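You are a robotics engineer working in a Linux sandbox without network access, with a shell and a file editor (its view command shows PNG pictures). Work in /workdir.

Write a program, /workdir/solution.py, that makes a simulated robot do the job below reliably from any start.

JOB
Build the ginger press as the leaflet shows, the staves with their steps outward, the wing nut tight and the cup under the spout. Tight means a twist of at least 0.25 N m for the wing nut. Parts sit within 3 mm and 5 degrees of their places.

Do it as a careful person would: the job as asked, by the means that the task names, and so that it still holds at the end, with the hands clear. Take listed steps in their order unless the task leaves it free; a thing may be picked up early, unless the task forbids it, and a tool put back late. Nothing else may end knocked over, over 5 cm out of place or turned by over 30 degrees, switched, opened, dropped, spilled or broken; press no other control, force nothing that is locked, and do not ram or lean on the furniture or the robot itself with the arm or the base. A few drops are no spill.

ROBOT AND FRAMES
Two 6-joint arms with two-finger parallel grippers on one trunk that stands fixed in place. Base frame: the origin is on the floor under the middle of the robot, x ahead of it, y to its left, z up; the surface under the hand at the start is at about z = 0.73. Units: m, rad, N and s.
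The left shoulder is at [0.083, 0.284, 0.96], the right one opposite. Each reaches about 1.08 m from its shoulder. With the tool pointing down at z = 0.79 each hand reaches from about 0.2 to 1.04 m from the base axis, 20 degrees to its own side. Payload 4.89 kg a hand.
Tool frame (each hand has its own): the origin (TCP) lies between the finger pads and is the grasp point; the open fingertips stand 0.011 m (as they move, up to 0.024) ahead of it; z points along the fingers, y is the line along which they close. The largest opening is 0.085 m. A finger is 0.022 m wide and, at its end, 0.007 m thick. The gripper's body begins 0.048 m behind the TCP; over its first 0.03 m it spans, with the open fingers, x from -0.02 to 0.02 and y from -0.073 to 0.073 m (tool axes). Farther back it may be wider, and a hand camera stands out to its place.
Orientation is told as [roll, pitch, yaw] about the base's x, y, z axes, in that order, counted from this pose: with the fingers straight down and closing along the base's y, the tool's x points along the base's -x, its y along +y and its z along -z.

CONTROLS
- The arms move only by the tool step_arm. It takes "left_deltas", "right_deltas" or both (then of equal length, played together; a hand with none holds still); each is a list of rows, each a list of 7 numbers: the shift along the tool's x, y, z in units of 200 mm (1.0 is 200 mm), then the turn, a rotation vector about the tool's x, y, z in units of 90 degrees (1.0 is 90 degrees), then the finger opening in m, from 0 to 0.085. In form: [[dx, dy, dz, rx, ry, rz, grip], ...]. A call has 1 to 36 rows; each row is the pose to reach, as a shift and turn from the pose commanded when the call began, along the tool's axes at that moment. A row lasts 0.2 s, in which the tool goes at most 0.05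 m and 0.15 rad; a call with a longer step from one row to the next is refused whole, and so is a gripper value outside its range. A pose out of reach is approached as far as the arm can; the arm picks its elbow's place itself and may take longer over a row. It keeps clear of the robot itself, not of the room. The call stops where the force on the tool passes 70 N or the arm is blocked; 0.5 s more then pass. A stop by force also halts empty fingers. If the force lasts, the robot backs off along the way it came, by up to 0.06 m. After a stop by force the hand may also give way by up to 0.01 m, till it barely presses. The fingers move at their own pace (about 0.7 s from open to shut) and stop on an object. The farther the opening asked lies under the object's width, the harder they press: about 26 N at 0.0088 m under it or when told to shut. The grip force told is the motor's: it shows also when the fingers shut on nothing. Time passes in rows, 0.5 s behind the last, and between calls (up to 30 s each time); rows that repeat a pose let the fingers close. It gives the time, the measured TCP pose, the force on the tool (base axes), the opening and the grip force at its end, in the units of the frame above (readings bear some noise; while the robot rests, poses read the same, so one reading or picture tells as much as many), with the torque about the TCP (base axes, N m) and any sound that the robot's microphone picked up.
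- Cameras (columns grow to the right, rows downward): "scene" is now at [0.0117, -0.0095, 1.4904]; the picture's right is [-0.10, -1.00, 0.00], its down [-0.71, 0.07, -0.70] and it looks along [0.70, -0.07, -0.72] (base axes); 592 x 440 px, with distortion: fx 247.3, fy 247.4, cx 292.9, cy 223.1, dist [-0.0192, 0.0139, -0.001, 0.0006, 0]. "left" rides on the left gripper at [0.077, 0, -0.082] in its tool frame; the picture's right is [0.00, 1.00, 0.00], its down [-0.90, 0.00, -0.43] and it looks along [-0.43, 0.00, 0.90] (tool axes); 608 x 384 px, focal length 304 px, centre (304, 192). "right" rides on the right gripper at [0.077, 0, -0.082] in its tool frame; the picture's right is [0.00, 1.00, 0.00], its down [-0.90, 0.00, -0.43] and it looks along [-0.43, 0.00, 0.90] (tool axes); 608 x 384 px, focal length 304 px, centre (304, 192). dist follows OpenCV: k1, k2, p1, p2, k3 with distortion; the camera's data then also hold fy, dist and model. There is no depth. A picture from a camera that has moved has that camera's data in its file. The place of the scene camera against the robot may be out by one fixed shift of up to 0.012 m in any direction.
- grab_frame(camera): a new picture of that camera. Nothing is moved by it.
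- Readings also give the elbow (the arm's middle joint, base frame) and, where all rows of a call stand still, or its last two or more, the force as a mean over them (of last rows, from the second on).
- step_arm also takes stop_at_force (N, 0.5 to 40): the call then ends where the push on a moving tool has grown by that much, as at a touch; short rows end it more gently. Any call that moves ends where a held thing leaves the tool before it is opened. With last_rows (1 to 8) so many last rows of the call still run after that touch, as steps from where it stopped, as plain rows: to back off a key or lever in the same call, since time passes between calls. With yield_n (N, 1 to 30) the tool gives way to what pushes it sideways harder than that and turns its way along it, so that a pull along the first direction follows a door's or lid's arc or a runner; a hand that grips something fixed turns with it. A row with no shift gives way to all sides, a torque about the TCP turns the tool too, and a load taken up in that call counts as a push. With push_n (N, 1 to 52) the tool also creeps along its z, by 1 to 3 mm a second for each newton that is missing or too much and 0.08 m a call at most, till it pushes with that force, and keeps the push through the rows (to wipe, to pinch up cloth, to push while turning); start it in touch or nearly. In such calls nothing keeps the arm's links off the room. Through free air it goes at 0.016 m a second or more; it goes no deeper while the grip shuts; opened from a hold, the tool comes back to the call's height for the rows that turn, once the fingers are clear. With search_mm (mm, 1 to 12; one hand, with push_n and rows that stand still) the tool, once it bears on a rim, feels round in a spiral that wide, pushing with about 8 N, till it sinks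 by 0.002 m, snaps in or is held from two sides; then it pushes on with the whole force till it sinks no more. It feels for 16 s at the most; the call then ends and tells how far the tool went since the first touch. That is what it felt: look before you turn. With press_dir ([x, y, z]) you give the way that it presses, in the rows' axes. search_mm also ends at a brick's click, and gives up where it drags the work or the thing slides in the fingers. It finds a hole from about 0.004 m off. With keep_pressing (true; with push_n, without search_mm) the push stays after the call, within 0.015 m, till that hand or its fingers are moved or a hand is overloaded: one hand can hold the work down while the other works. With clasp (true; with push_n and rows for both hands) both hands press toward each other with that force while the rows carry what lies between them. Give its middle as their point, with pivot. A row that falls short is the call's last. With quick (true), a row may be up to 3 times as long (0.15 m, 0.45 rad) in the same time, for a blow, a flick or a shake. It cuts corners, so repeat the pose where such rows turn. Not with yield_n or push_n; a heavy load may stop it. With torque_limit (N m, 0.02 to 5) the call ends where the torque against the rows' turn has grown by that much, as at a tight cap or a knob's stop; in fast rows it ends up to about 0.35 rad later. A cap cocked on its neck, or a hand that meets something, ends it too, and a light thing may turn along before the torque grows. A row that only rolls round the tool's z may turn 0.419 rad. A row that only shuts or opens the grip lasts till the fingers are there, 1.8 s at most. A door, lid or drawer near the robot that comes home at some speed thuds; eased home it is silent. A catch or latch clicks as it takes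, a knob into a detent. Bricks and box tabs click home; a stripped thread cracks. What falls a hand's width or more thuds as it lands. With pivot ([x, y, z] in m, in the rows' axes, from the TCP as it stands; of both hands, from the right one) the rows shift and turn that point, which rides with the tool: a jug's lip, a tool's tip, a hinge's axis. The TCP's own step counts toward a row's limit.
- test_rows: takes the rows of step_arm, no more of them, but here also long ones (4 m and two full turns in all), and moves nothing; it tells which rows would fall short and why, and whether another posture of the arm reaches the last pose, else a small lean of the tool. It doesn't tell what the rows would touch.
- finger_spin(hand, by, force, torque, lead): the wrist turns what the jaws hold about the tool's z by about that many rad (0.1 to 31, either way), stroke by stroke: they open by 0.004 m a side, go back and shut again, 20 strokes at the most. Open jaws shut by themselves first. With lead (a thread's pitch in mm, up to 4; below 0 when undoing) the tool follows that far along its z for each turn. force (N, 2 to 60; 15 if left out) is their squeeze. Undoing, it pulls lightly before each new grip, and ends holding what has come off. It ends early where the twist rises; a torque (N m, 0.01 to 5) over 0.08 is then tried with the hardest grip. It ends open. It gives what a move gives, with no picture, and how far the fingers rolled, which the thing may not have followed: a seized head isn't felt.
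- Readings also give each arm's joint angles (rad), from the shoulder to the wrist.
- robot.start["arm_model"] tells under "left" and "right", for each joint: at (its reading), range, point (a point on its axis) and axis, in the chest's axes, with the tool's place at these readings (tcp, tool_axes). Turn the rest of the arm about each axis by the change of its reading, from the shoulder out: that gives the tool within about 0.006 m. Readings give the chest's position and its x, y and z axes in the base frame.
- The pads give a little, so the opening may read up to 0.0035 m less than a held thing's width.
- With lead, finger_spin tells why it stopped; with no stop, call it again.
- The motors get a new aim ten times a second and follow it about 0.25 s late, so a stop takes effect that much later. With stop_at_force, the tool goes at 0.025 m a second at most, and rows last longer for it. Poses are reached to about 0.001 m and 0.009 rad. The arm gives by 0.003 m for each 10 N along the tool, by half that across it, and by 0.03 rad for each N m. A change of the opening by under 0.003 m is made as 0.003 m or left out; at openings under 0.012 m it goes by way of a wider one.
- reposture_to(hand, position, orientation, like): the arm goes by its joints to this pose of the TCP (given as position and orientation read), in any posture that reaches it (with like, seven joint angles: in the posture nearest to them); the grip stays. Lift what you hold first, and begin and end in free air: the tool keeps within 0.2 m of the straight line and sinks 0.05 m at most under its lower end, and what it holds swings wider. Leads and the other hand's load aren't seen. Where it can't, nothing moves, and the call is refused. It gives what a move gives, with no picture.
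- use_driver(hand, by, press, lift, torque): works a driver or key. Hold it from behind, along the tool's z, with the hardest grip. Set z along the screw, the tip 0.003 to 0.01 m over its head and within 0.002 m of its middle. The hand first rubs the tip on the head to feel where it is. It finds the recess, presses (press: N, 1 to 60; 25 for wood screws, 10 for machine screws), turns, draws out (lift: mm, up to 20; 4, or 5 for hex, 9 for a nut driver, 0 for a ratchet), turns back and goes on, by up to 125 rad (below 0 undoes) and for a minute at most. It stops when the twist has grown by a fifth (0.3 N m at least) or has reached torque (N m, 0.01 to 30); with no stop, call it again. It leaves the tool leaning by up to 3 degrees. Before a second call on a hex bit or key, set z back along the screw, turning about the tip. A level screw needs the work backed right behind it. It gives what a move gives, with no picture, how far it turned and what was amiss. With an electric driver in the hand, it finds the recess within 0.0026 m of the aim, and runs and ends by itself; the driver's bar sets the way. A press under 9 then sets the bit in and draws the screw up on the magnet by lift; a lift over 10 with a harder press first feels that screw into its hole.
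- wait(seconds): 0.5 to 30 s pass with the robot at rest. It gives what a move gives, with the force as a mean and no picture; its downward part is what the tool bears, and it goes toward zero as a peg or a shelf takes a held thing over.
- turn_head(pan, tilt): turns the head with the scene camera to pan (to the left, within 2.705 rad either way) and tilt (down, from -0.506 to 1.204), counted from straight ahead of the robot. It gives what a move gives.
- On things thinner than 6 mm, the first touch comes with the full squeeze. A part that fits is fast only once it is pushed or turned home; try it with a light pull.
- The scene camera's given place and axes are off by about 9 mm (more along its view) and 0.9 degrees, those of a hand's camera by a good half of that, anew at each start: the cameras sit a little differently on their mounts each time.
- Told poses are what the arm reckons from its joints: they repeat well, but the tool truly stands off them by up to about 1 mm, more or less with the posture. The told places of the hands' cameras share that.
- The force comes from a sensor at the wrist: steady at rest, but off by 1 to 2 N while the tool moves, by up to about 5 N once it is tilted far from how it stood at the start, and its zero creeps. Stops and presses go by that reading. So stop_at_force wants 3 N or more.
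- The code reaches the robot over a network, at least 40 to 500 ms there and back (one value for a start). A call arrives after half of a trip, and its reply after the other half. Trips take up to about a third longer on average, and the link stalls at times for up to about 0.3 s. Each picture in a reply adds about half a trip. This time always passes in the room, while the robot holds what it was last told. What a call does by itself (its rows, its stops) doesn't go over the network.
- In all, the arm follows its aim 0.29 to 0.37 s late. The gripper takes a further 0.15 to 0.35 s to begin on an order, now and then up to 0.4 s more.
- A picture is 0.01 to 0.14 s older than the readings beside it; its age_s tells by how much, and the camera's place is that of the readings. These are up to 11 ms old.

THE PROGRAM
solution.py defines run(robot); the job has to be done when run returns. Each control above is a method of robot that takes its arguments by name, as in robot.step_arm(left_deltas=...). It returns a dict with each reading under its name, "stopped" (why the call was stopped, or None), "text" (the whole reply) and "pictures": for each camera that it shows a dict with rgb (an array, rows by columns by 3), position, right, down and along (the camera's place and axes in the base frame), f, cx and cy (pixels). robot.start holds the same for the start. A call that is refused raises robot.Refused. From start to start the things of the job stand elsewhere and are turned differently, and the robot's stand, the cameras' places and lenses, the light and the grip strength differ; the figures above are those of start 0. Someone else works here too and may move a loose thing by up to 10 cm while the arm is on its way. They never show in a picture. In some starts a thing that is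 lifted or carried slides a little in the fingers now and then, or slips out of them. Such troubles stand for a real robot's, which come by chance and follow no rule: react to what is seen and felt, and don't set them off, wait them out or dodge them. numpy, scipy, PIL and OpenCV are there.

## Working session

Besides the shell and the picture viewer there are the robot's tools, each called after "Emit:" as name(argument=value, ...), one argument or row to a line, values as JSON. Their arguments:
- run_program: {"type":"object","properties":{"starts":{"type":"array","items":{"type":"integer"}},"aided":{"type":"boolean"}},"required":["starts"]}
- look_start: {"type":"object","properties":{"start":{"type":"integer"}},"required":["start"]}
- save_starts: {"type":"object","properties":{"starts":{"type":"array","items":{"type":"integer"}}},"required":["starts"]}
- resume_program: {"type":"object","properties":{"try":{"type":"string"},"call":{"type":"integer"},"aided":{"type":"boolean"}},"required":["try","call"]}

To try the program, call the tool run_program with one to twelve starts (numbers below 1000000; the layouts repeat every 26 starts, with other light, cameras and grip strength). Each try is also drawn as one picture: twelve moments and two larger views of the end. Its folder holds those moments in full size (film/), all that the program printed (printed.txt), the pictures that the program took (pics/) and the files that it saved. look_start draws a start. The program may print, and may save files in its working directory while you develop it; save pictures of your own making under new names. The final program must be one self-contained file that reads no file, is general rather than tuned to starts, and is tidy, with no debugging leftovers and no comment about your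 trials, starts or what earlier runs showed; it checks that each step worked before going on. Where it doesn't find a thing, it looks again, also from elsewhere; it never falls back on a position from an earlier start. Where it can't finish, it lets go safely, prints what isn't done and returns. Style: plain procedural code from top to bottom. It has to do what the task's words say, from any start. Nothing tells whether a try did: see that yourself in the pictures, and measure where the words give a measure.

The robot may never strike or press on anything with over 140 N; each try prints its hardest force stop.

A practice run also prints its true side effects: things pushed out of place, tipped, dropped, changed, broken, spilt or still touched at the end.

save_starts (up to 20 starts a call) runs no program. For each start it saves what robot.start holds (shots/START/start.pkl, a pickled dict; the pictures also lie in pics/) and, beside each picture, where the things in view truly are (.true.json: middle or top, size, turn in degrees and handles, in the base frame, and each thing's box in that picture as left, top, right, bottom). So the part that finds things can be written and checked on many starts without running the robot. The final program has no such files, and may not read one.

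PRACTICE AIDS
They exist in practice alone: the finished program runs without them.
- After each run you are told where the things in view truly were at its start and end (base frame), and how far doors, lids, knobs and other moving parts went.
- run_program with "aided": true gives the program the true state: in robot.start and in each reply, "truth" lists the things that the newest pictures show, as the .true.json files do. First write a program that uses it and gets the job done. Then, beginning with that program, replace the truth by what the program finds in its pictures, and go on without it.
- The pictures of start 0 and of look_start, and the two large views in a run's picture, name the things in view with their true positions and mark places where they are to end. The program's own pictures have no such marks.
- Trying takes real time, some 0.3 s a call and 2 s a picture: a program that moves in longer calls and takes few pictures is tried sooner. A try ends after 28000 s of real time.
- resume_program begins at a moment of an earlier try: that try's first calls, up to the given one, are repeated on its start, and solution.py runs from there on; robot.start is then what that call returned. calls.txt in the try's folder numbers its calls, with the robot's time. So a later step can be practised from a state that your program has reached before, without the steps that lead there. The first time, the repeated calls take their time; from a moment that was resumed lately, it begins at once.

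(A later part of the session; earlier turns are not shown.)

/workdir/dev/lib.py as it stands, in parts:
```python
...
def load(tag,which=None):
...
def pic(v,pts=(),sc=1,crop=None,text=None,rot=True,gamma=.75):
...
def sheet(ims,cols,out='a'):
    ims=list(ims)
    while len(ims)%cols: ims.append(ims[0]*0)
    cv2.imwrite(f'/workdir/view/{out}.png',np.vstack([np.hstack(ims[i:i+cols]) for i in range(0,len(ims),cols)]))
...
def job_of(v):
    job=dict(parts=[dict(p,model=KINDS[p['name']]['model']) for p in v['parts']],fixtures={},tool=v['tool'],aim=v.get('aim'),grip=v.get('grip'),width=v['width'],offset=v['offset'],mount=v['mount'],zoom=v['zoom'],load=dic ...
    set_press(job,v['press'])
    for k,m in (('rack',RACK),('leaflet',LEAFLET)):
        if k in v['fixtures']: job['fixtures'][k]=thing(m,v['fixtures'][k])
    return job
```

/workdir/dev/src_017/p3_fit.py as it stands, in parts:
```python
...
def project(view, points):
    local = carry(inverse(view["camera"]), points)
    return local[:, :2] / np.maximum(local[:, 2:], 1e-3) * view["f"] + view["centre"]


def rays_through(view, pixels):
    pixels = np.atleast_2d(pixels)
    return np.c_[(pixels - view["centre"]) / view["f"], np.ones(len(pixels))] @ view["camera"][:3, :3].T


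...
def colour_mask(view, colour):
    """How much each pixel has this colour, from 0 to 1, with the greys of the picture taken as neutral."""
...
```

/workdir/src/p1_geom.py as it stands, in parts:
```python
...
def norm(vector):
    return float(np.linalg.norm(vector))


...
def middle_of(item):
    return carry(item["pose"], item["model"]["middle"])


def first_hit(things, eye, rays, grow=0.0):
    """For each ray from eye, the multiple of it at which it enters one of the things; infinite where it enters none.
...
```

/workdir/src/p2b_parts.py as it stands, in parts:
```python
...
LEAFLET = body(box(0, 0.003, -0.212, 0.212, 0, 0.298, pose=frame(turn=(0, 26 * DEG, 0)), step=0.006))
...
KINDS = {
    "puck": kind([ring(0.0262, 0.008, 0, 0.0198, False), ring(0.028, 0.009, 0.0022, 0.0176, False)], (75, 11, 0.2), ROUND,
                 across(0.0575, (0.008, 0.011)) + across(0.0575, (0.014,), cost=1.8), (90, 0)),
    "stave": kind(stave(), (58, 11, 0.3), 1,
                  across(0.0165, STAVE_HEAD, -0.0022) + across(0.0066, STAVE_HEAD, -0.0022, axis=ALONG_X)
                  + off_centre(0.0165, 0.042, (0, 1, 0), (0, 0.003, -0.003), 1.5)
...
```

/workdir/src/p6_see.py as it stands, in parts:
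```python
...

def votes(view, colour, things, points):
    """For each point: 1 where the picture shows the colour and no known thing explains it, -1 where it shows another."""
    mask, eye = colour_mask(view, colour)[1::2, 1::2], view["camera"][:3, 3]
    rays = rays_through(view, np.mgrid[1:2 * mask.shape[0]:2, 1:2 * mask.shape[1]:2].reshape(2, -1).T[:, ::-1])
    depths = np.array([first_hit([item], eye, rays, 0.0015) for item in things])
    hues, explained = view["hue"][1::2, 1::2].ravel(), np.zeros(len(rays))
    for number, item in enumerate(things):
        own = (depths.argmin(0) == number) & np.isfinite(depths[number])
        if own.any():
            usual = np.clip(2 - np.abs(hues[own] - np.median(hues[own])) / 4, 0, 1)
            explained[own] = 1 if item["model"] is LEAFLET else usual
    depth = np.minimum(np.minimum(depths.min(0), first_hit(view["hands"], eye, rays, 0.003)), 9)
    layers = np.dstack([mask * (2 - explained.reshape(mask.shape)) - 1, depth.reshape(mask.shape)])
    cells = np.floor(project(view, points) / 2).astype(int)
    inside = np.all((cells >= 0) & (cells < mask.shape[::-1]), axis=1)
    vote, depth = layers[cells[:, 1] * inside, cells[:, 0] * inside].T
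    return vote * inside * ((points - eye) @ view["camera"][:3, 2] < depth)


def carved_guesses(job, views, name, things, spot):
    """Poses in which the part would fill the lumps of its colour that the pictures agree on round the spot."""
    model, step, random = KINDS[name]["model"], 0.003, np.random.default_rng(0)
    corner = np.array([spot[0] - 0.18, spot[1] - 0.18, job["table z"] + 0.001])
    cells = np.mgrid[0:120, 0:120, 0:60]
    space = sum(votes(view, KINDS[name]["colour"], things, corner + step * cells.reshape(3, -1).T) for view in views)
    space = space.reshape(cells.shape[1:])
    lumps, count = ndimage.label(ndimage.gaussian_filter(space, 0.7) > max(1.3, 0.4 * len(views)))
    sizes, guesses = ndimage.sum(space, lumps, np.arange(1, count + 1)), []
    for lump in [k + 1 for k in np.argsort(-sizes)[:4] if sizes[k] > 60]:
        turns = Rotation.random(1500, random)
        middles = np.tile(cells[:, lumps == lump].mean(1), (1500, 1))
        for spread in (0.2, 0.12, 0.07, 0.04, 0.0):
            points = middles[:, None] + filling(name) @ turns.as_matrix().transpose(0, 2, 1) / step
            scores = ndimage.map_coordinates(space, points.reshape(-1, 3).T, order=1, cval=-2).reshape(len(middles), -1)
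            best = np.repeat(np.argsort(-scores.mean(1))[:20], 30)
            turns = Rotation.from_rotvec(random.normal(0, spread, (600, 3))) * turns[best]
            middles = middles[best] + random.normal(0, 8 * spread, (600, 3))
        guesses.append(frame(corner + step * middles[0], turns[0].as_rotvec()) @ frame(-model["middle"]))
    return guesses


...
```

```bash
cd /workdir && cat src/p8b_nut.py src/p9_run.py src/p5_press.py; cat dev/dbg.py dev/lib.py dev/t17.py
```

```text
# ---------------------------------------------------------------- screwing the wing nut down

PITCH, TIGHT, TWIST_LIMIT = 0.00175, 0.36, 0.6
NUT_OPENING = 0.072
NUT_GRIPS = ((0.024, 0.013), (0.0574, 0.02))


def wrench(job, yaw, lean, height, quarter):
    """The tool on the nut at this height: across the hub for an even quarter, across the wing tips for an odd one."""
    width, above_foot = NUT_GRIPS[quarter % 2]
    return job["press"] @ leaning((0, 0, height + above_foot), yaw, lean) @ frame((0, 0, 0.004 - fingertip(width)))


def choose_swing(job, nut):
    """The hand and the lean with which the tool can swing farthest round the spindle, and the ends of that swing."""
    things, options = room(job, nut), []
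    for hand in HANDS:
        for lean in np.arange(0, 46, 7.5) * DEG:
            def is_free(yaw):
                tools = np.array([wrench(job, yaw, lean, height, 0) for height in (NUT_HOME, NUT_START + 0.012)])
                return (reachable(hand, tools, 0.012).all() and arm_is_clear(hand, tools[0], things)
                        and distance(hand_at(tools[0], NUT_OPENING), things, 0.005) >= 0.005)

            middle, ends = bearing(hand, job["press"][:3, 3]) - yaw_of(job["press"]), []
            for way in (-1, 1):
                steps = next((k for k in range(21) if not is_free(middle + way * k * 5 * DEG)), 21)
                ends.append(middle + way * (steps - 1) * 5 * DEG)
            quarters = min(2, int((ends[1] - ends[0]) / (95 * DEG)))
            if quarters > 0:
                options.append((lean - quarters, hand, lean, *ends))
    if not options:
        raise Unfinished("no hand can swing round the wing nut")
    return min(options)[1:]


def twist_on_nut(job, hand):
    """The torque about the spindle with which the nut resists being turned clockwise."""
    force = force_on(job, hand)
    lever = job["tool"][hand][:3, 3] - job["press"][:3, 3]
    return job["reply"][hand + "_torque"][2] + np.cross(lever, force)[2]


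def see_nut(job, hand, nut):
    """Fits the height and the turn of the nut on the spindle to a new picture."""
    views = views_of(job, nut, [hand], True)
    pose, sureness = judge(views, "wing nut", nut, standing(job, nut), (0.0004, 0.0004, 0.002, 0.01, 0.01, 0.3))
    local = inverse(job["press"]) @ pose
    say("  nut", round(sureness, 2), "z", round(local[2, 3] * 1000, 1), "dyaw", round(difference(pose, nut["pose"])[5] / DEG, 1))
    if sureness < 0.4:
        raise Setback("the wing nut isn't on the spindle")
    nut["pose"] = job["press"] @ flat(0, 0, local[2, 3], yaw_of(local))
    return local[2, 3], yaw_of(local)


def steps_between(first, last, size):
    return np.linspace(first, last, int(abs(last - first) / size) + 2)[1:]


def tighten(job, nut):
    """Turns the nut down stroke by stroke until it resists with more than the twist that counts as tight."""
    hand, lean, low, high = choose_swing(job, nut)
    say("swing", hand, lean / DEG, low / DEG, high / DEG)
    go(job, OTHER[hand], parked(OTHER[hand]))
    job["grip"][hand] = NUT_OPENING
    go(job, hand, wrench(job, low, lean, NUT_START + 0.012, 0))
    yaw, twist = low, 0.0
    for _ in range(45):
        height, turn = see_nut(job, hand, nut)
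        quarter = int((high - turn) // (np.pi / 2))
        start = turn + quarter * np.pi / 2

        def screwed(to):
            return wrench(job, to, lean, height - 0.001 - PITCH * (start - to) / (2 * np.pi), quarter)

        play(job, hand, [wrench(job, each, lean, height, quarter) for each in steps_between(yaw, start, 0.13)])
        job["way out"][hand] = [shifted(job["aim"][hand], UP * 0.025)]
        idle, width = twist_on_nut(job, hand), NUT_GRIPS[quarter % 2][0]
        if abs(set_grip(job, hand, width - 0.012) - width) > 0.004:
            raise Setback("the fingers didn't close on the wing nut as they should")
        pace = 0.12 if height > NUT_HOME + 0.003 else 0.04
        stopped = play(job, hand, [screwed(each) for each in steps_between(start, low, pace)], torque_limit=0.15)
        yaw = low - 0.5 + (yaw_of(inverse(job["press"]) @ job["tool"][hand]) + np.pi - low + 0.5) % (2 * np.pi)
        job["way out"][hand] = [shifted(job["aim"][hand], UP * 0.025)]
        twist = twist_on_nut(job, hand) - idle
        say("  stroke", quarter % 2, round(start / DEG), round(yaw / DEG), "w", round(job["width"][hand] * 1000, 1), "twist", round(idle, 3), round(twist, 3), job["reply"][hand + "_mean force"], "t", job["reply"]["clock"])
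        while stopped and twist < TIGHT and yaw > low:
            yaw -= DEG
            peaked = play(job, hand, [screwed(yaw)], torque_limit=TWIST_LIMIT - twist)
            twist = TWIST_LIMIT if peaked else twist_on_nut(job, hand) - idle
            say("    aim", round(yaw / DEG, 1), round(twist, 3))
        nut["pose"] = job["press"] @ flat(0, 0, height - PITCH * (start - yaw) / (2 * np.pi), turn + yaw - start)
        set_grip(job, hand, NUT_OPENING)
        if twist >= TIGHT:
            back_out(job, hand)
            if see_nut(job, hand, nut)[0] > NUT_HOME + 0.003:
                raise Unfinished("the wing nut jams before it is down")
            nut["tight"] = True
            return
    raise Unfinished("the wing nut doesn't get tight")


# ---------------------------------------------------------------- the job

def clear_hands(job):
    """Draws both hands back into free air and sets down what one of them still holds."""
    for hand in HANDS:
        if job["load"][hand] is None and job["way out"][hand] and job["reply"][hand + "_gripper_force"] > 5:
            set_grip(job, hand, job["width"][hand] + 0.014)
        back_out(job, hand)
    for hand, item in job["load"].items():
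        if item is not None:
            step = set_down(job, item, hand)
            if step is None:
                raise Unfinished("no place to set the %s down" % item["name"])
            say("set down", item["name"], step["goal"][:3, 3].round(3).tolist())
            put(job, step)


def fit(job, place):
    """Brings a part of the right kind to its place; where one grip won't do, only to a better place on the table."""
    name = place["name"]
    loose = sorted((item for item in job["parts"] if item["name"] == name and item["state"] == "loose"),
                   key=lambda item: ("hole" in item, item["pose"][0, 3]))
    steps = [(plan(job, item, [place]), item) for item in loose[:3]]
    step, item = min(steps, key=lambda entry: entry[0]["cost"] if entry[0] else np.inf)
    if step is None or (name == "wing nut" and tilt_of(item["pose"]) > 0.3):
        step = set_down(job, item)
    if step is None:
        raise Unfinished("no way to take the " + name)
    say(name, "t=%d" % job["reply"]["clock"], "call", job["robot"].n, "press" if step["place"]["on_press"] else ("table", step["goal"][:3, 3].round(3).tolist()), describe(step))
    job["tag"] = name
    take(job, item, step)
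    put(job, step)


def new_job(robot):
    job = dict(robot=robot, tool={}, width={}, aim={}, fixtures={}, grip=dict.fromkeys(HANDS, FULL_OPENING),
               offset={hand: np.zeros(3) for hand in HANDS}, mount={hand: np.eye(4) for hand in HANDS},
               zoom=dict.fromkeys(HANDS, 1.0), load=dict.fromkeys(HANDS))
    job["table z"], job["way out"] = 0.73, {hand: [] for hand in HANDS}
    job["parts"] = [dict(part("stave", None), state="lost", hole=hole) for hole in range(len(RACK_HOLES))]
    job["parts"] += [dict(part(name, None), state="lost") for name in ["puck", *KINDS] if name != "stave"]
    note(job, robot.start)
    return job


def next_step(job):
    """Does the next thing that is to be done. Tells whether the job is finished."""
    clear_hands(job)
    if "bare spots" not in job:
        get_bearings(job)
    for item in parts_in(job, "placed"):
        check_seat(job, item, item["put by"])
    for item in parts_in(job, "fitted"):
        if item["name"] == "wing nut" and not item.get("tight"):
            job["tag"] = "screw"
            tighten(job, item)
    seats = press_seats(job["press"])[len(parts_in(job, "fitted")):]
    if seats:
        look_for_lost(job)
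        fit(job, seats[0])
    return not seats


def run(robot):
    job, tries = new_job(robot), {}
    try:
        while True:
            done = len(parts_in(job, "fitted"))
            tries[done] = tries.get(done, 0) + 1
            if tries[done] > 12:
                raise Unfinished("too many tries")
            try:
                if next_step(job):
                    break
            except (Setback, robot.Refused) as setback:
                say("SETBACK", setback)
                print("Trying again:", setback)
        for hand in HANDS:
            go(job, hand, parked(hand))
        say("DONE", job["reply"]["clock"])
    except (Setback, Unfinished) as reason:
        print("Not finished:", reason)
        say("UNFINISHED", reason)


# ---------------------------------------------------------------- finding the press, calibrating the cameras

def take_view(job, hand):
    picture = job["robot"].grab_frame(camera=hand)["pictures"][hand]
    rgb = picture["rgb"].astype(np.float32)
    told = shifted(camera_of(picture), job["offset"][hand])
    return dict(hand=hand, told=told, camera=told @ job["mount"][hand], rgb=rgb,
                told_f=picture["f"], f=picture["f"] * job["zoom"][hand],
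                centre=np.array([picture["cx"], picture["cy"]]) - 0.5,
                light=(rgb / max(np.percentile(rgb, 70), 1)) ** 2.2,
                hands=[hand_at(job["tool"][side], job["width"][side]) for side in HANDS])


def viewpoint(job, hand, target, heading, slant, roll, reach, suits=lambda pose: True):
    """The free tool pose nearest to the wished-for look at target that has it in plain sight; None if there is none."""
    changes = np.mgrid[-7:9, -2:4, -4:5, 0:4].reshape(4, -1).T
    changes = changes[np.argsort(np.abs(changes) @ (1.0, 0.8, 0.7, 0.75), kind="stable")]
    things = room(job)
    blockers = [item for item in things if gap(item["model"]["solids"], carry(inverse(item["pose"]), [target]))[0] > 0.008]
    for turn, more_slant, more_roll, more_reach in changes * (22.5 * DEG, 10 * DEG, 35 * DEG, 0.03):
        if not -0.01 < slant + more_slant < 76 * DEG:
            continue
        pose = looking(target, heading + turn, slant + more_slant, roll + more_roll, reach + more_reach)
        eye = carry(pose, CAMERA_AT)
        if (reachable(hand, pose, 0.012) and -pose[2, 2] > 0.35 and first_hit(blockers, eye, (target - eye)[None])[0] > 1
                and headroom(job, hand, pose, things, 0.02) >= 0.02 and arm_is_clear(hand, pose, things, 0.02)
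                and suits(pose)):
            return pose
    return None


def scene_from_above(picture, z, xs, ys):
    """The scene picture as a map of the level z, with the table's grey made white."""
    lens = np.array([[picture["f"], 0, picture["cx"] - 0.5], [0, picture.get("fy", picture["f"]), picture["cy"] - 0.5],
                     [0, 0, 1]])
    grid = np.stack(np.meshgrid(xs, ys, [z], indexing="ij"), -1).reshape(-1, 3)
    pixels = cv2.projectPoints(carry(inverse(camera_of(picture)), grid), np.zeros(3), np.zeros(3), lens,
                               np.array(picture.get("dist", np.zeros(5)), float))[0]
    top = sample(picture["rgb"].astype(np.float32), pixels.reshape(len(xs), len(ys), 2))
    return top / np.median(top.reshape(-1, 3), 0)


def spot_press(picture, table_z):
    """The press's rough pose from the scene picture, by the red tray round the grey disc; None if it doesn't show."""
    xs, ys = np.arange(0.5, 1.15, 0.002), np.arange(-0.5, 0.5, 0.002)

    def redness(z):
        top = scene_from_above(picture, z, xs, ys)
        return np.clip((top[..., 0] - top[..., 1:].max(2)) / (top.max(2) + 0.1) * 2 - 0.3, 0, 1)

    radius = np.hypot(*np.mgrid[-35:36, -35:36]) * 0.002
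    tray, disc = (radius > 0.053) & (radius < 0.065), radius < 0.048
    score = cv2.filter2D(redness(table_z + TABLE_BELOW_DISC), -1, tray / tray.sum() - disc / disc.sum())
    row, column = np.unravel_index(score.argmax(), score.shape)
    if score.max() < 0.3:
        return None
    base, tail = redness(table_z + 0.006), np.mgrid[-0.066:0.067:0.006, -0.131:-0.07:0.006, 0:1].reshape(3, -1).T
    poses = [flat(xs[row], ys[column], table_z + TABLE_BELOW_DISC, yaw) for yaw in np.arange(-180, 180, 3) * DEG]
    return max(poses, key=lambda pose: sample(base, ((carry(pose, tail)[:, :2] - (xs[0], ys[0])) / 0.002)[:, ::-1]).mean())


def slot_pose(number):
    return flat(0, 0, 0, 36 * DEG * number) @ flat(SLOT_CIRCLE, 0, 0)


def disc_edges():
    """Points on the rims of the disc and its slots, each with a tangent that has the bright disc on its left."""
    rows = []
    for number in range(10):
        slot = slot_pose(number)
        for share in (-0.55, -0.18, 0.18, 0.55):
            for side in (1, -1):
                rows.append([*carry(slot, (side * 0.006, share * 0.00875, 0)), *(-side * slot[:3, 1])])
                rows.append([*carry(slot, (share * 0.006, side * 0.00875, 0)), *(side * slot[:3, 0])])
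    for angle in np.arange(80) * 4.5 * DEG:
        rows.append([DISC_RADIUS * np.cos(angle), DISC_RADIUS * np.sin(angle), 0, -np.sin(angle), np.cos(angle), 0])
    return np.array(rows)


DISC_EDGES = disc_edges()


def locate_disc(view, press):
    """The picture's best match for the slotted disc near where press puts it, as the pixels of DISC_EDGES."""
    bright, best = cv2.GaussianBlur(np.sqrt(view["rgb"][..., 1]), (0, 0), 1.2), (-np.inf, None)
    for yaw in np.arange(-12, 13, 4) * DEG:
        pose = press @ flat(0, 0, 0, yaw)
        points = carry(pose, DISC_EDGES[:, :3])
        pixels, normals = project(view, points), picture_normals(view, points, DISC_EDGES[:, 3:] @ pose[:3, :3].T)
        middle = np.round(pixels.mean(0))
        for scale in (0.9, 0.95, 1.0, 1.05, 1.1):
            kernel, spots = np.zeros((241, 241), np.float32), (pixels - middle) * scale
            for side in (1, -1):
                cells = np.clip(np.round(spots + 120 - side * 1.7 * normals).astype(int), 0, 240)
                np.add.at(kernel, (cells[:, 1], cells[:, 0]), side)
            _, score, _, spot = cv2.minMaxLoc(cv2.filter2D(bright, -1, kernel))
            best = max(best, (score, spots + spot), key=lambda entry: entry[0])
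    return best[1]


def match_disc(view, press, reach, blockers):
    """Pairs the disc's edge points with edges in the picture: the points, their targets, normals and weights."""
    points = carry(press, DISC_EDGES[:, :3])
    pixels, normals = project(view, points), picture_normals(view, points, DISC_EDGES[:, 3:] @ press[:3, :3].T)
    offsets, weights = find_edges(view["light"][..., 1], pixels, normals, reach, falling=True)
    return DISC_EDGES[:, :3], pixels + offsets[:, None] * normals, normals, weights * in_sight(view, points, blockers)


def remounted(view, mount, zoom):
    return dict(view, camera=view["told"] @ mount, f=view["told_f"] * zoom)


def fit_mount(views, press):
    """Fits the press's pose and one camera's mounting and zoom to its pictures; gives each one's share of edges found."""
    def unpack(x):
        return press @ flat(*x[:4]), [remounted(view, frame(x[4:7], x[7:10]), 1 + x[10]) for view in views]

    def rough_misfit(x):
        pose, turned = unpack(x)
        return np.concatenate([(project(view, carry(pose, DISC_EDGES[:, :3])) - view["disc"]).ravel() for view in turned])

    def misfit(x):
        pose, turned = unpack(x)
        return np.concatenate([dot(project(view, carry(pose, points)) - targets, normals)
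                               for view, (points, targets, normals, _) in zip(turned, matches)])

    spread, x = [0.05, 0.05, 0.01, 0.2, 0.004, 0.004, 0.008, 0.01, 0.01, 0.01, 0.004], np.zeros(11)
    for scale in (10, 3, 1.5):
        x = solve(rough_misfit, 0.02, spread, x, scale)
    for reach in (4, 3, 2, 2):
        pose, turned = unpack(x)
        matches = [match_disc(view, pose, reach, [thing(SPINDLE, pose)]) for view in turned]
        weights = np.concatenate([match[3] for match in matches])
        x = solve(misfit, weights, spread, x, reach / 5)
    found = (weights * (np.abs(misfit(x)) < 0.8)).reshape(len(views), -1).mean(1)
    return unpack(x)[0], frame(x[4:7], x[7:10]), 1 + x[10], found


def set_press(job, pose):
    job["press"], job["table z"] = pose, pose[2, 3] - TABLE_BELOW_DISC
    job["fixtures"].update(press=thing(PRESS, pose), spindle=thing(SPINDLE, pose),
                           table=thing(TABLE, flat(pose[0, 3], pose[1, 3], job["table z"])))


def find_press(job):
    """Spots the press with the scene camera; if it doesn't show, parks the hands and turns the head."""
    robot = job["robot"]
    press = spot_press(robot.start["pictures"]["scene"], job["table z"])
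    for pan in (0.0, 0.3, -0.3):
        if press is None:
            for hand in HANDS:
                go(job, hand, parked(hand))
            note(job, robot.turn_head(pan=pan, tilt=0.75))
            press = spot_press(robot.grab_frame(camera="scene")["pictures"]["scene"], job["table z"])
    if press is None:
        raise Setback("the press's base wasn't found")
    set_press(job, press)


def calibrate(job, hand, first):
    """Looks at the disc from several sides, to learn where the press stands and how this hand's camera is mounted.

    The first hand sets the press's pose; the second one's readings are shifted to agree with it.
    """
    views, press, side = [], job["press"], HANDS[hand]
    for turn, slant, roll, aside in ((0, 25, 0, 0), (-60, 45, -20, 0.14), (0, 25, 90, 0), (60, 50, 20, -0.14), (0, 10, -80, 0),
                                     (0, 45, 0, 0), (30, 25, 45, 0), (-30, 25, -45, 0)):
        heading = bearing(hand, press[:3, 3]) + turn * DEG * side
        target = carry(flat(*press[:3, 3], heading), (0, aside * side, 0))
        pose = viewpoint(job, hand, target, heading, slant * DEG, roll * DEG * side, 0.24)
        if pose is None:
            continue
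        go(job, hand, pose)
        view = take_view(job, hand)
        views.append(dict(view, disc=locate_disc(view, press)))
        press, job["mount"][hand], job["zoom"][hand], found = fit_mount(views, job["press"])
        if (found > 0.5).sum() >= 5:
            if first:
                set_press(job, press)
            else:
                job["offset"][hand] = job["press"][:3, 3] - press[:3, 3]
                job["aim"][hand] = shifted(job["aim"][hand], job["offset"][hand])
                note(job, job["reply"])
            return
    raise Setback("the %s camera didn't make the slotted disc out" % hand)


import pickle as _pk, time as _tm, traceback as _tb
_N=[0]; _TRUTH=[None]
def say(*a):
    with open('out.txt','a') as f: print(*[np.round(x,4).tolist() if isinstance(x,(np.ndarray,float)) else x for x in a],file=f)
class Spy:
    def __init__(s,r): s.r=r; s.Refused=r.Refused; s.start=r.start; s.n=0
    def __getattr__(s,k):
        def f(**kw):
            out=getattr(s.r,k)(**kw); s.n+=1
            if k=='grab_frame': _TRUTH[0]=out.get('truth')
            else:
                t=out['text']; extra=[l for l in t.split('\n') if any(w in l for w in ('thud','click','crack','short','sound','heard'))]
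                if out.get('stopped') or extra: say('   #',s.n,k,'STOP '+str(out['stopped'])[:90] if out.get('stopped') else '',' | '.join(extra)[:200])
            return out
        return f
def describe(st):
    T0=st['start']@st['grasp']; T1=st['goal']@st['grasp']; h=st['hand']; tip=carry(st['grasp'],(0,0,fingertip(st['width'])-.004))
    return '%s c=%.2f w=%.1f at %s lean %d/%d up%d sp %d/%d roll %d/%d op %.1f drop %.1f rel %.1f'%(h[0],st['cost'],st['width']*1e3,(tip*1e3).round().astype(int).tolist(),np.arccos(min(1,-T0[2,2]))/DEG+.5,np.arccos(min(1,-T1[2,2]))/DEG+.5,T1[2,0]>0.01,posture(h,T0)['spare']*1e3,posture(h,T1)['spare']*1e3,posture(h,T0)['roll']/DEG,posture(h,T1)['roll']/DEG,st['opening']*1e3,st['drop']*1e3,st['release']*1e3)
def _state(job):
    return dict(tool=dict(job['tool']),aim=dict(job['aim']),grip=dict(job['grip']),width=dict(job['width']),press=job.get('press'),clock=job['reply']['clock'],tag=job.get('tag'),call=job['robot'].n,
                parts=[{k:x for k,x in p.items() if k!='model'} for p in job['parts']],fixtures={k:x['pose'] for k,x in job['fixtures'].items()},offset=dict(job['offset']),mount=dict(job['mount']),zoom=dict(job['zoom']))
_take_view=take_view
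def take_view(job,hand):
    v=_take_view(job,hand); v['n']=_N[0]; _N[0]+=1
    with open('views.pkl','ab') as f:
        _pk.dump(dict(_state(job),n=v['n'],hand=hand,told=v['told'],camera=v['camera'],f=v['f'],told_f=v['told_f'],centre=v['centre'],rgb=cv2.imencode('.png',v['rgb'].astype(np.uint8))[1],truth=_TRUTH[0]),f)
    if job.get('tag') not in ('cal','survey'): say('    v%d'%v['n'],hand[0],'call',job['robot'].n)
    return v
_survey=survey; _calibrate=calibrate; _run=run
def survey(job,*a,**k):
    t=job.get('tag'); job['tag']='survey'; out=_survey(job,*a,**k); job['tag']=t; return out
def calibrate(job,*a,**k):
    job['tag']='cal'; return _calibrate(job,*a,**k)
def save_state(job,name):
    with open('states.pkl','ab') as f: _pk.dump(dict(_state(job),bare=job['bare spots'],place=name),f)
_take=take
def take(job,item,step):
    save_state(job,item['name']); return _take(job,item,step)
def run(robot):
    try: _run(Spy(robot))
    except Exception: say(_tb.format_exc())
import time,pickle,glob,sys,json,os
exec(''.join(open(f).read() for f in sorted(glob.glob('/workdir/src/p*.py'))))
def rdir(tag): return sorted(glob.glob(f'/workdir/runs/*{tag}'))[-1]
def load(tag,which=None):
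    out=[]
    with open(rdir(tag)+'/views.pkl','rb') as f:
        while True:
            try: v=pickle.load(f)
            except EOFError: break
            if which is None or v['n'] in which or v['tag'] in which:
                rgb=cv2.imdecode(v['rgb'],1).astype(np.float32); v['rgb']=rgb; v['light']=(rgb/max(np.percentile(rgb,70),1))**2.2
                v['hands']=[hand_at(v['tool'][s],v['width'][s]) for s in HANDS]; out.append(v)
    return out
def pic(v,pts=(),sc=1,crop=None,text=None,rot=True,gamma=.75):
    im=(255*(v['rgb'][...,::-1]/255.)**gamma).astype(np.uint8); o=np.zeros(2)
    if crop is not None:
        cx,cy,w,h=crop; cx=round(cx); cy=round(cy); im=cv2.getRectSubPix(np.ascontiguousarray(im),(w,h),(cx-.5,cy-.5)); o=np.array([cx-w/2,cy-h/2])
    im=cv2.resize(im,None,fx=sc,fy=sc,interpolation=cv2.INTER_CUBIC if sc>1 else cv2.INTER_AREA)
    for k,P in enumerate(pts):
        for u in np.asarray(P).reshape(-1,2)-o: cv2.circle(im,(int(((u[0]+.5)*sc-.5)*16),int(((u[1]+.5)*sc-.5)*16)),12,[(0,255,0),(255,255,0),(0,0,255),(255,0,255)][k%4],-1,cv2.LINE_AA,4)
    if rot: im=np.ascontiguousarray(im[::-1,::-1])
    cv2.putText(im,str(text if text is not None else f"{v['n']} {v['hand'][0]} {v['tag']}"),(4,15),0,.5,(0,255,255),1,cv2.LINE_AA); return im
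def sheet(ims,cols,out='a'):
    ims=list(ims)
    while len(ims)%cols: ims.append(ims[0]*0)
    cv2.imwrite(f'/workdir/view/{out}.png',np.vstack([np.hstack(ims[i:i+cols]) for i in range(0,len(ims),cols)]))
NAMES={'stave':'stave','wide hoop':'wide hoop','narrow hoop':'narrow hoop','puck of grated ginger':'puck','pressing plate':'plate','pressing block':'block','thrust ring':'washer','juice cup':'cup','wing nut':'wing nut'}
def truth(s):
    T={}
    for cam in ('scene','left','right'):
        for t in json.load(open(f'/workdir/shots/{s%26}/pics/000_{cam}.true.json'))['things']: T[(t['name'],tuple(np.round(t['centre'],3)))]=t
    return list(T.values())
def say(*a): print(*[np.round(x,4).tolist() if isinstance(x,(np.ndarray,float)) else x for x in a])
def job_of(v):
    job=dict(parts=[dict(p,model=KINDS[p['name']]['model']) for p in v['parts']],fixtures={},tool=v['tool'],aim=v.get('aim'),grip=v.get('grip'),width=v['width'],offset=v['offset'],mount=v['mount'],zoom=v['zoom'],load=dict.fromkeys(HANDS))
    set_press(job,v['press'])
    for k,m in (('rack',RACK),('leaflet',LEAFLET)):
        if k in v['fixtures']: job['fixtures'][k]=thing(m,v['fixtures'][k])
    return job
exec(open('/workdir/dev/lib.py').read())
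print({k:len(lookalikes(k)) for k in KINDS})
ims=[]
for tag,ns in (('017_start6',[45,46,50]),('017_start6',[45,46,50,58,66]),('017_start6',[49,58,66])):
    vs=load(tag,ns); job=job_of(vs[0]); it=[p for p in job['parts'] if p['state']=='lost'][0]
    t=time.time(); search_round(job,vs,it,middle_of(it)); print(it['state'],middle_of(it).round(4),it['pose'][:3,:3].round(2).tolist(),time.time()-t)
    for v in vs[-3:]:
        c=project(v,middle_of(it)[None])[0]; ims.append(pic(v,[visible_edges(v,it,standing(job,it))[1]],sc=3,crop=(*c,130,110)))
sheet(ims,3)
```

```bash
cd /workdir && cat > dev/t18.py <<'E'
exec(open('/workdir/dev/lib.py').read())
vs=load('017_start6',[45,46,50,49,58,66]); job=job_of(vs[0]); it=[p for p in job['parts'] if p['state']=='lost'][0]
c3=np.array([.676,.053,.755]); ims=[];ms=[]
for v in vs:
    c=project(v,c3[None])[0]; m=colour_mask(v,KINDS['stave']['colour'])
    x,y=np.round(c).astype(int); print(v['n'],c.round(),v['hue'][y,x].round(),v['saturation'][y,x].round(2),v['rgb'][y,x])
    ims.append(pic(v,[],sc=2,crop=(*c,130,110)))
    ms.append(pic(dict(v,rgb=np.dstack([m*255]*3)),[],sc=2,crop=(*c,130,110)))
sheet(ims+ms,6)
print(middle_of(it))
E
python3 dev/t18.py
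```

```text
45 [260. 138.] 44.0 0.3 [202. 151.  98.]
46 [233. 193.] 46.0 0.33 [210. 155.  97.]
49 [ 54. 124.] 46.0 0.35 [206. 149.  90.]
50 [280. 152.] 46.0 0.32 [218. 160. 100.]
58 [315. 155.] 51.0 0.42 [193. 136.  70.]
66 [256. 184.] 47.0 0.36 [221. 162.  98.]
[0.74977758 0.06588174 1.01336062]
```

View /workdir/view/a.png

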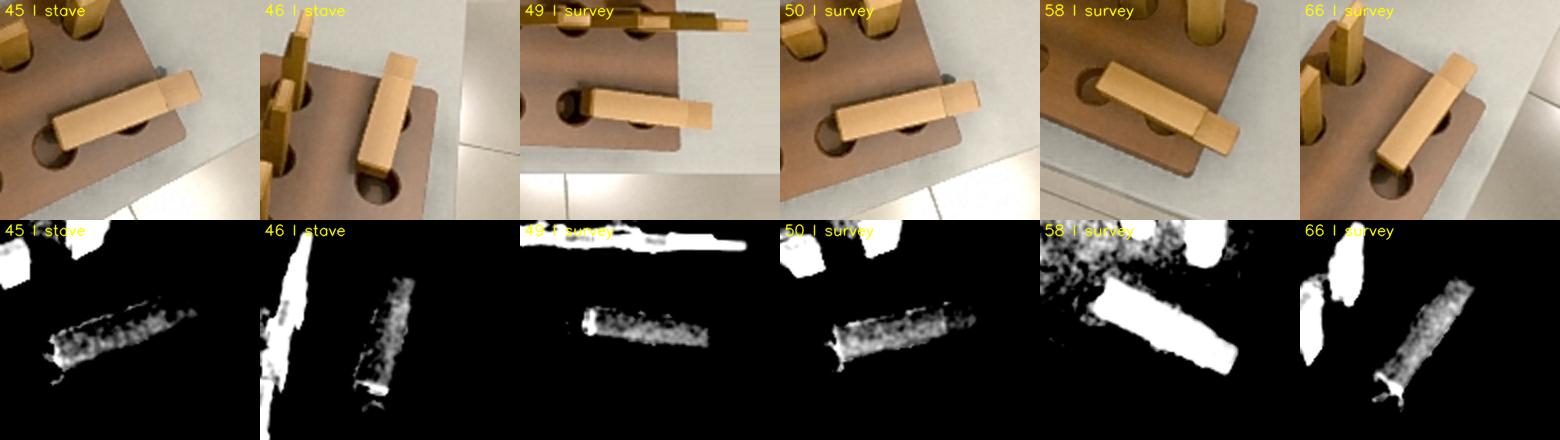

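```bash
cd /workdir && python3 - <<'E'
import re
p='src/p2b_parts.py'; s=open(p).read()
s=s.replace('(58, 11, 0.3)','(54, 16, 0.24)'); open(p,'w').write(s)
p='src/p6_see.py'; s=open(p).read()
a=s.index('def votes('); b=s.index('def carved_guesses(')
s=s[:a]+'''def votes(view, colour, things, points):
    """For each point: 1 where the picture shows the colour and no known thing explains it, -1 where it shows another."""
    mask, eye = colour_mask(view, colour)[1::2, 1::2], view["camera"][:3, 3]
    rays = rays_through(view, np.mgrid[1:2 * mask.shape[0]:2, 1:2 * mask.shape[1]:2].reshape(2, -1).T[:, ::-1])
    depths = np.array([first_hit([item], eye, rays, 0.0015) for item in things])
    shades, explained = np.log(view["rgb"][1::2, 1::2].reshape(-1, 3) + 15), np.zeros(len(rays))
    for number, item in enumerate(things):
        own = (depths.argmin(0) == number) & np.isfinite(depths[number])
        if own.any():
            unlike = np.linalg.norm(shades[own] - np.median(shades[own], 0), axis=1)
            explained[own] = 1 if item["model"] is LEAFLET or "name" in item else np.clip(2.5 - unlike / 0.2, 0, 1)
    depth = np.minimum(np.minimum(depths.min(0), first_hit(view["hands"], eye, rays, 0.003)), 9)
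    layers = np.dstack([mask * (2 - explained.reshape(mask.shape)) - 1, depth.reshape(mask.shape)])
    cells = np.floor(project(view, points) / 2).astype(int)
    inside = np.all((cells >= 0) & (cells < mask.shape[::-1]), axis=1)
    vote, depth = layers[cells[:, 1] * inside, cells[:, 0] * inside].T
    return vote * inside * ((points - eye) @ view["camera"][:3, 2] < depth)


'''+s[b:]
open(p,'w').write(s)
E
python3 dev/t17.py
```

```text
{'puck': 1, 'stave': 8, 'wide hoop': 2, 'narrow hoop': 2, 'plate': 6, 'block': 3, 'washer': 1, 'wing nut': 3, 'cup': 2}
    identify stave [0.68, 0.67, 0.67, 0.62, 0.61]
loose [0.6768 0.0579 0.7672] [[0.1, -0.99, 0.1], [0.49, 0.14, 0.86], [-0.87, -0.03, 0.5]] 4.514981269836426
    identify stave [0.83, 0.82, 0.79, 0.78, 0.57]
loose [0.6763 0.0529 0.7556] [[0.08, -0.99, 0.11], [0.17, 0.13, 0.98], [-0.98, -0.06, 0.18]] 6.960455417633057
    identify stave [0.75, 0.75, 0.74, 0.69, 0.57]
loose [0.6767 0.0554 0.758 ] [[-0.14, -0.98, -0.13], [-0.03, 0.13, -0.99], [0.99, -0.13, -0.05]] 4.312362432479858
```

View /workdir/view/a.png

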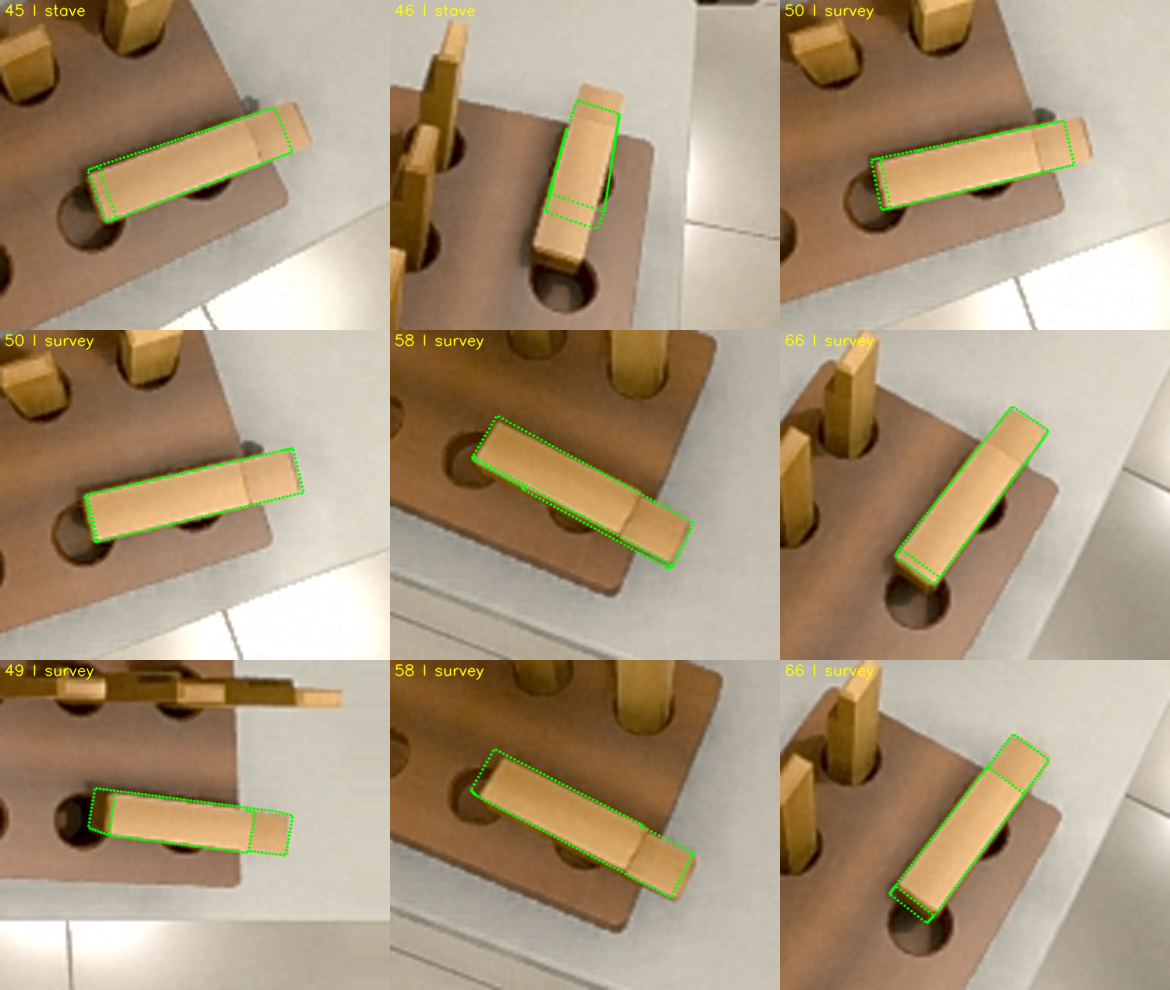

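```bash
cd /workdir && for s in 3 14; do d=$(ls -d runs/*017_start$s); grep -A400 '^swing' $d/out.txt | grep -E 'swing|stroke|aim|STOP' | tail -n 22 | cut -c1-130; echo; done; grep -h 'seated' runs/*017_*/out.txt | awk '{print $2}' | sort | uniq -c; cat dev/sum.py
```

```text
  stroke 0 12 -77 w 23.9 twist -0.059 0.134 [2.06, -4.38, 1.7] t 1435.0
  stroke 1 13 -77 w 58.0 twist -0.024 0.102 [1.34, -3.99, 0.74] t 1452.4
  stroke 0 12 -77 w 23.9 twist -0.005 0.084 [0.85, -4.0, 2.14] t 1469.5
  stroke 1 13 -77 w 58.0 twist -0.035 0.114 [0.86, -3.32, 2.41] t 1487.3
  stroke 0 12 -77 w 23.9 twist -0.047 0.123 [1.53, -4.07, 1.28] t 1503.9
  stroke 1 13 -77 w 58.0 twist -0.023 0.102 [0.91, -3.86, 2.13] t 1522.7
  stroke 0 12 -77 w 23.9 twist -0.048 0.16 [0.18, -4.19, 0.82] t 1548.0
  stroke 1 13 -77 w 58.0 twist -0.035 0.117 [0.1, -2.43, 1.96] t 1573.8
  stroke 0 12 -77 w 23.9 twist -0.027 0.138 [0.57, -3.87, 2.15] t 1598.0
  stroke 1 14 -77 w 58.0 twist -0.037 0.095 [0.8, -2.24, 2.69] t 1622.3
  stroke 0 12 -77 w 23.9 twist -0.015 0.128 [0.18, -3.96, 1.77] t 1645.6
   # 777 step_arm STOP stopped in row 36 (left hand): the torque grew by the amount asked; the commanded pose is  
  stroke 1 13 -68 w 58.0 twist -0.037 -0.027 [-0.9, -1.29, 0.08] t 1668.3
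    aim -68.7 0.232
    aim -69.7 0.261
    aim -70.7 0.229
    aim -71.7 0.333
    aim -72.7 0.26
    aim -73.7 0.305
    aim -74.7 0.299
    aim -75.7 0.34
    aim -76.7 0.406

    aim 4.3 0.1
    aim 3.3 0.15
    aim 2.3 0.148
    aim 1.3 0.126
    aim 0.3 0.165
    aim -0.7 0.104
    aim -1.7 0.094
    aim -2.7 0.084
    aim -3.7 0.062
    aim -4.7 0.098
    aim -5.7 0.089
    aim -6.7 0.071
    aim -7.7 -0.023
    aim -8.7 -0.035
    aim -9.7 -0.061
    aim -10.7 -0.107
    aim -11.7 0.11
    aim -12.7 0.247
    aim -13.7 0.287
    aim -14.7 0.327
    aim -15.7 0.337
    aim -16.7 0.43

      3 1
     93 2
import sys,glob,re
for d in sorted(glob.glob(f'/workdir/runs/{sys.argv[1]}_start*'),key=lambda d:int(d.split('start')[-1])):
    try: L=open(d+'/out.txt').read().split('\n')
    except FileNotFoundError: print(d,'no out'); continue
    cur='';ev=[];feel=0;noobs=0;n=0
    for l in L:
        m=re.match(r'(\w[\w ]+?) t=(\d+) call (\d+) (\S+)',l)
        if m:
            cur=f'{m[1]}@{m[3]}'; n+=1
            if 'table' in m[4] and m[1]!='wing nut': ev.append(cur+':relay')
        elif l.startswith('SETBACK'): ev.append(cur+':'+l[8:70].replace('the ',''))
        elif l.startswith('NOT SEATED') or l.startswith('UNFINISHED') or l.startswith('DONE') or 'Error' in l: ev.append(cur+':'+l[:110])
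        elif 'heard' in l: ev.append(cur+':'+l[l.index('heard'):][:30])
        elif l.startswith('  entry') and not l.startswith('  entry [0.0, 0.0, 0.0]'): feel+=1
        elif 'no observer' in l: noobs+=1
    print(d.split('/')[-1],f'takes {n} feelers {feel} noobs {noobs} |',' ; '.join(ev))
```

```bash
cd /workdir && d=$(ls -d runs/*017_start14); grep -A400 '^swing' $d/out.txt | grep -E 'swing|stroke|aim|STOP' | tail -n 50 | head -n 30| cut -c1-110; grep -h -A3 'STOP.*torque' $d/out.txt | head -3 | cut -c1-200; grep -n -i -E 'nut|twist|torque' $(ls -d runs/*017_start14)/printed.txt | head; ls $d
```

```text
  stroke 1 54 -36 w 58.0 twist 0.011 0.029 [1.52, -0.51, 4.69] t 1568.3
  stroke 0 53 -36 w 23.9 twist 0.001 0.02 [-0.06, -1.62, 3.85] t 1586.7
  stroke 1 54 -36 w 58.0 twist 0.031 0.0 [-0.69, -2.32, 4.82] t 1605.5
  stroke 0 54 -36 w 23.9 twist 0.031 -0.009 [-0.67, -2.33, 3.05] t 1624.4
  stroke 1 54 -36 w 58.0 twist 0.011 0.003 [-4.73, -3.89, 3.47] t 1649.3
  stroke 0 53 -36 w 23.9 twist 0.031 0.006 [-5.33, -2.94, 2.53] t 1675.0
  stroke 1 54 -36 w 58.0 twist 0.001 0.039 [2.05, -1.64, 4.38] t 1700.4
  stroke 0 54 -36 w 23.9 twist 0.031 0.018 [-4.72, -3.6, 2.13] t 1725.6
  stroke 1 54 -36 w 58.0 twist 0.042 -0.009 [-5.12, -2.25, 2.89] t 1750.6
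   # 761 step_arm STOP stopped in row 15 (right hand): the torque grew by the amount asked; the commanded pose
  stroke 0 54 22 w 23.9 twist 0.032 -0.051 [1.15, 0.25, 0.56] t 1770.9
    aim 21.3 0.038
    aim 20.3 0.138
    aim 19.3 0.067
    aim 18.3 0.197
    aim 17.3 0.225
    aim 16.3 0.206
    aim 15.3 0.225
    aim 14.3 0.235
    aim 13.3 0.214
    aim 12.3 0.186
    aim 11.3 0.236
    aim 10.3 0.165
    aim 9.3 0.192
    aim 8.3 0.212
    aim 7.3 0.222
    aim 6.3 0.202
    aim 5.3 0.131
    aim 4.3 0.1
    aim 3.3 0.15
   # 761 step_arm STOP stopped in row 15 (right hand): the torque grew by the amount asked; the commanded pose is 
  stroke 0 54 22 w 23.9 twist 0.032 -0.051 [1.15, 0.25, 0.56] t 1770.9
    aim 21.3 0.038
calls.txt
film
film.png
out.txt
pics
printed.txt
solution.py
states.pkl
views.pkl
```

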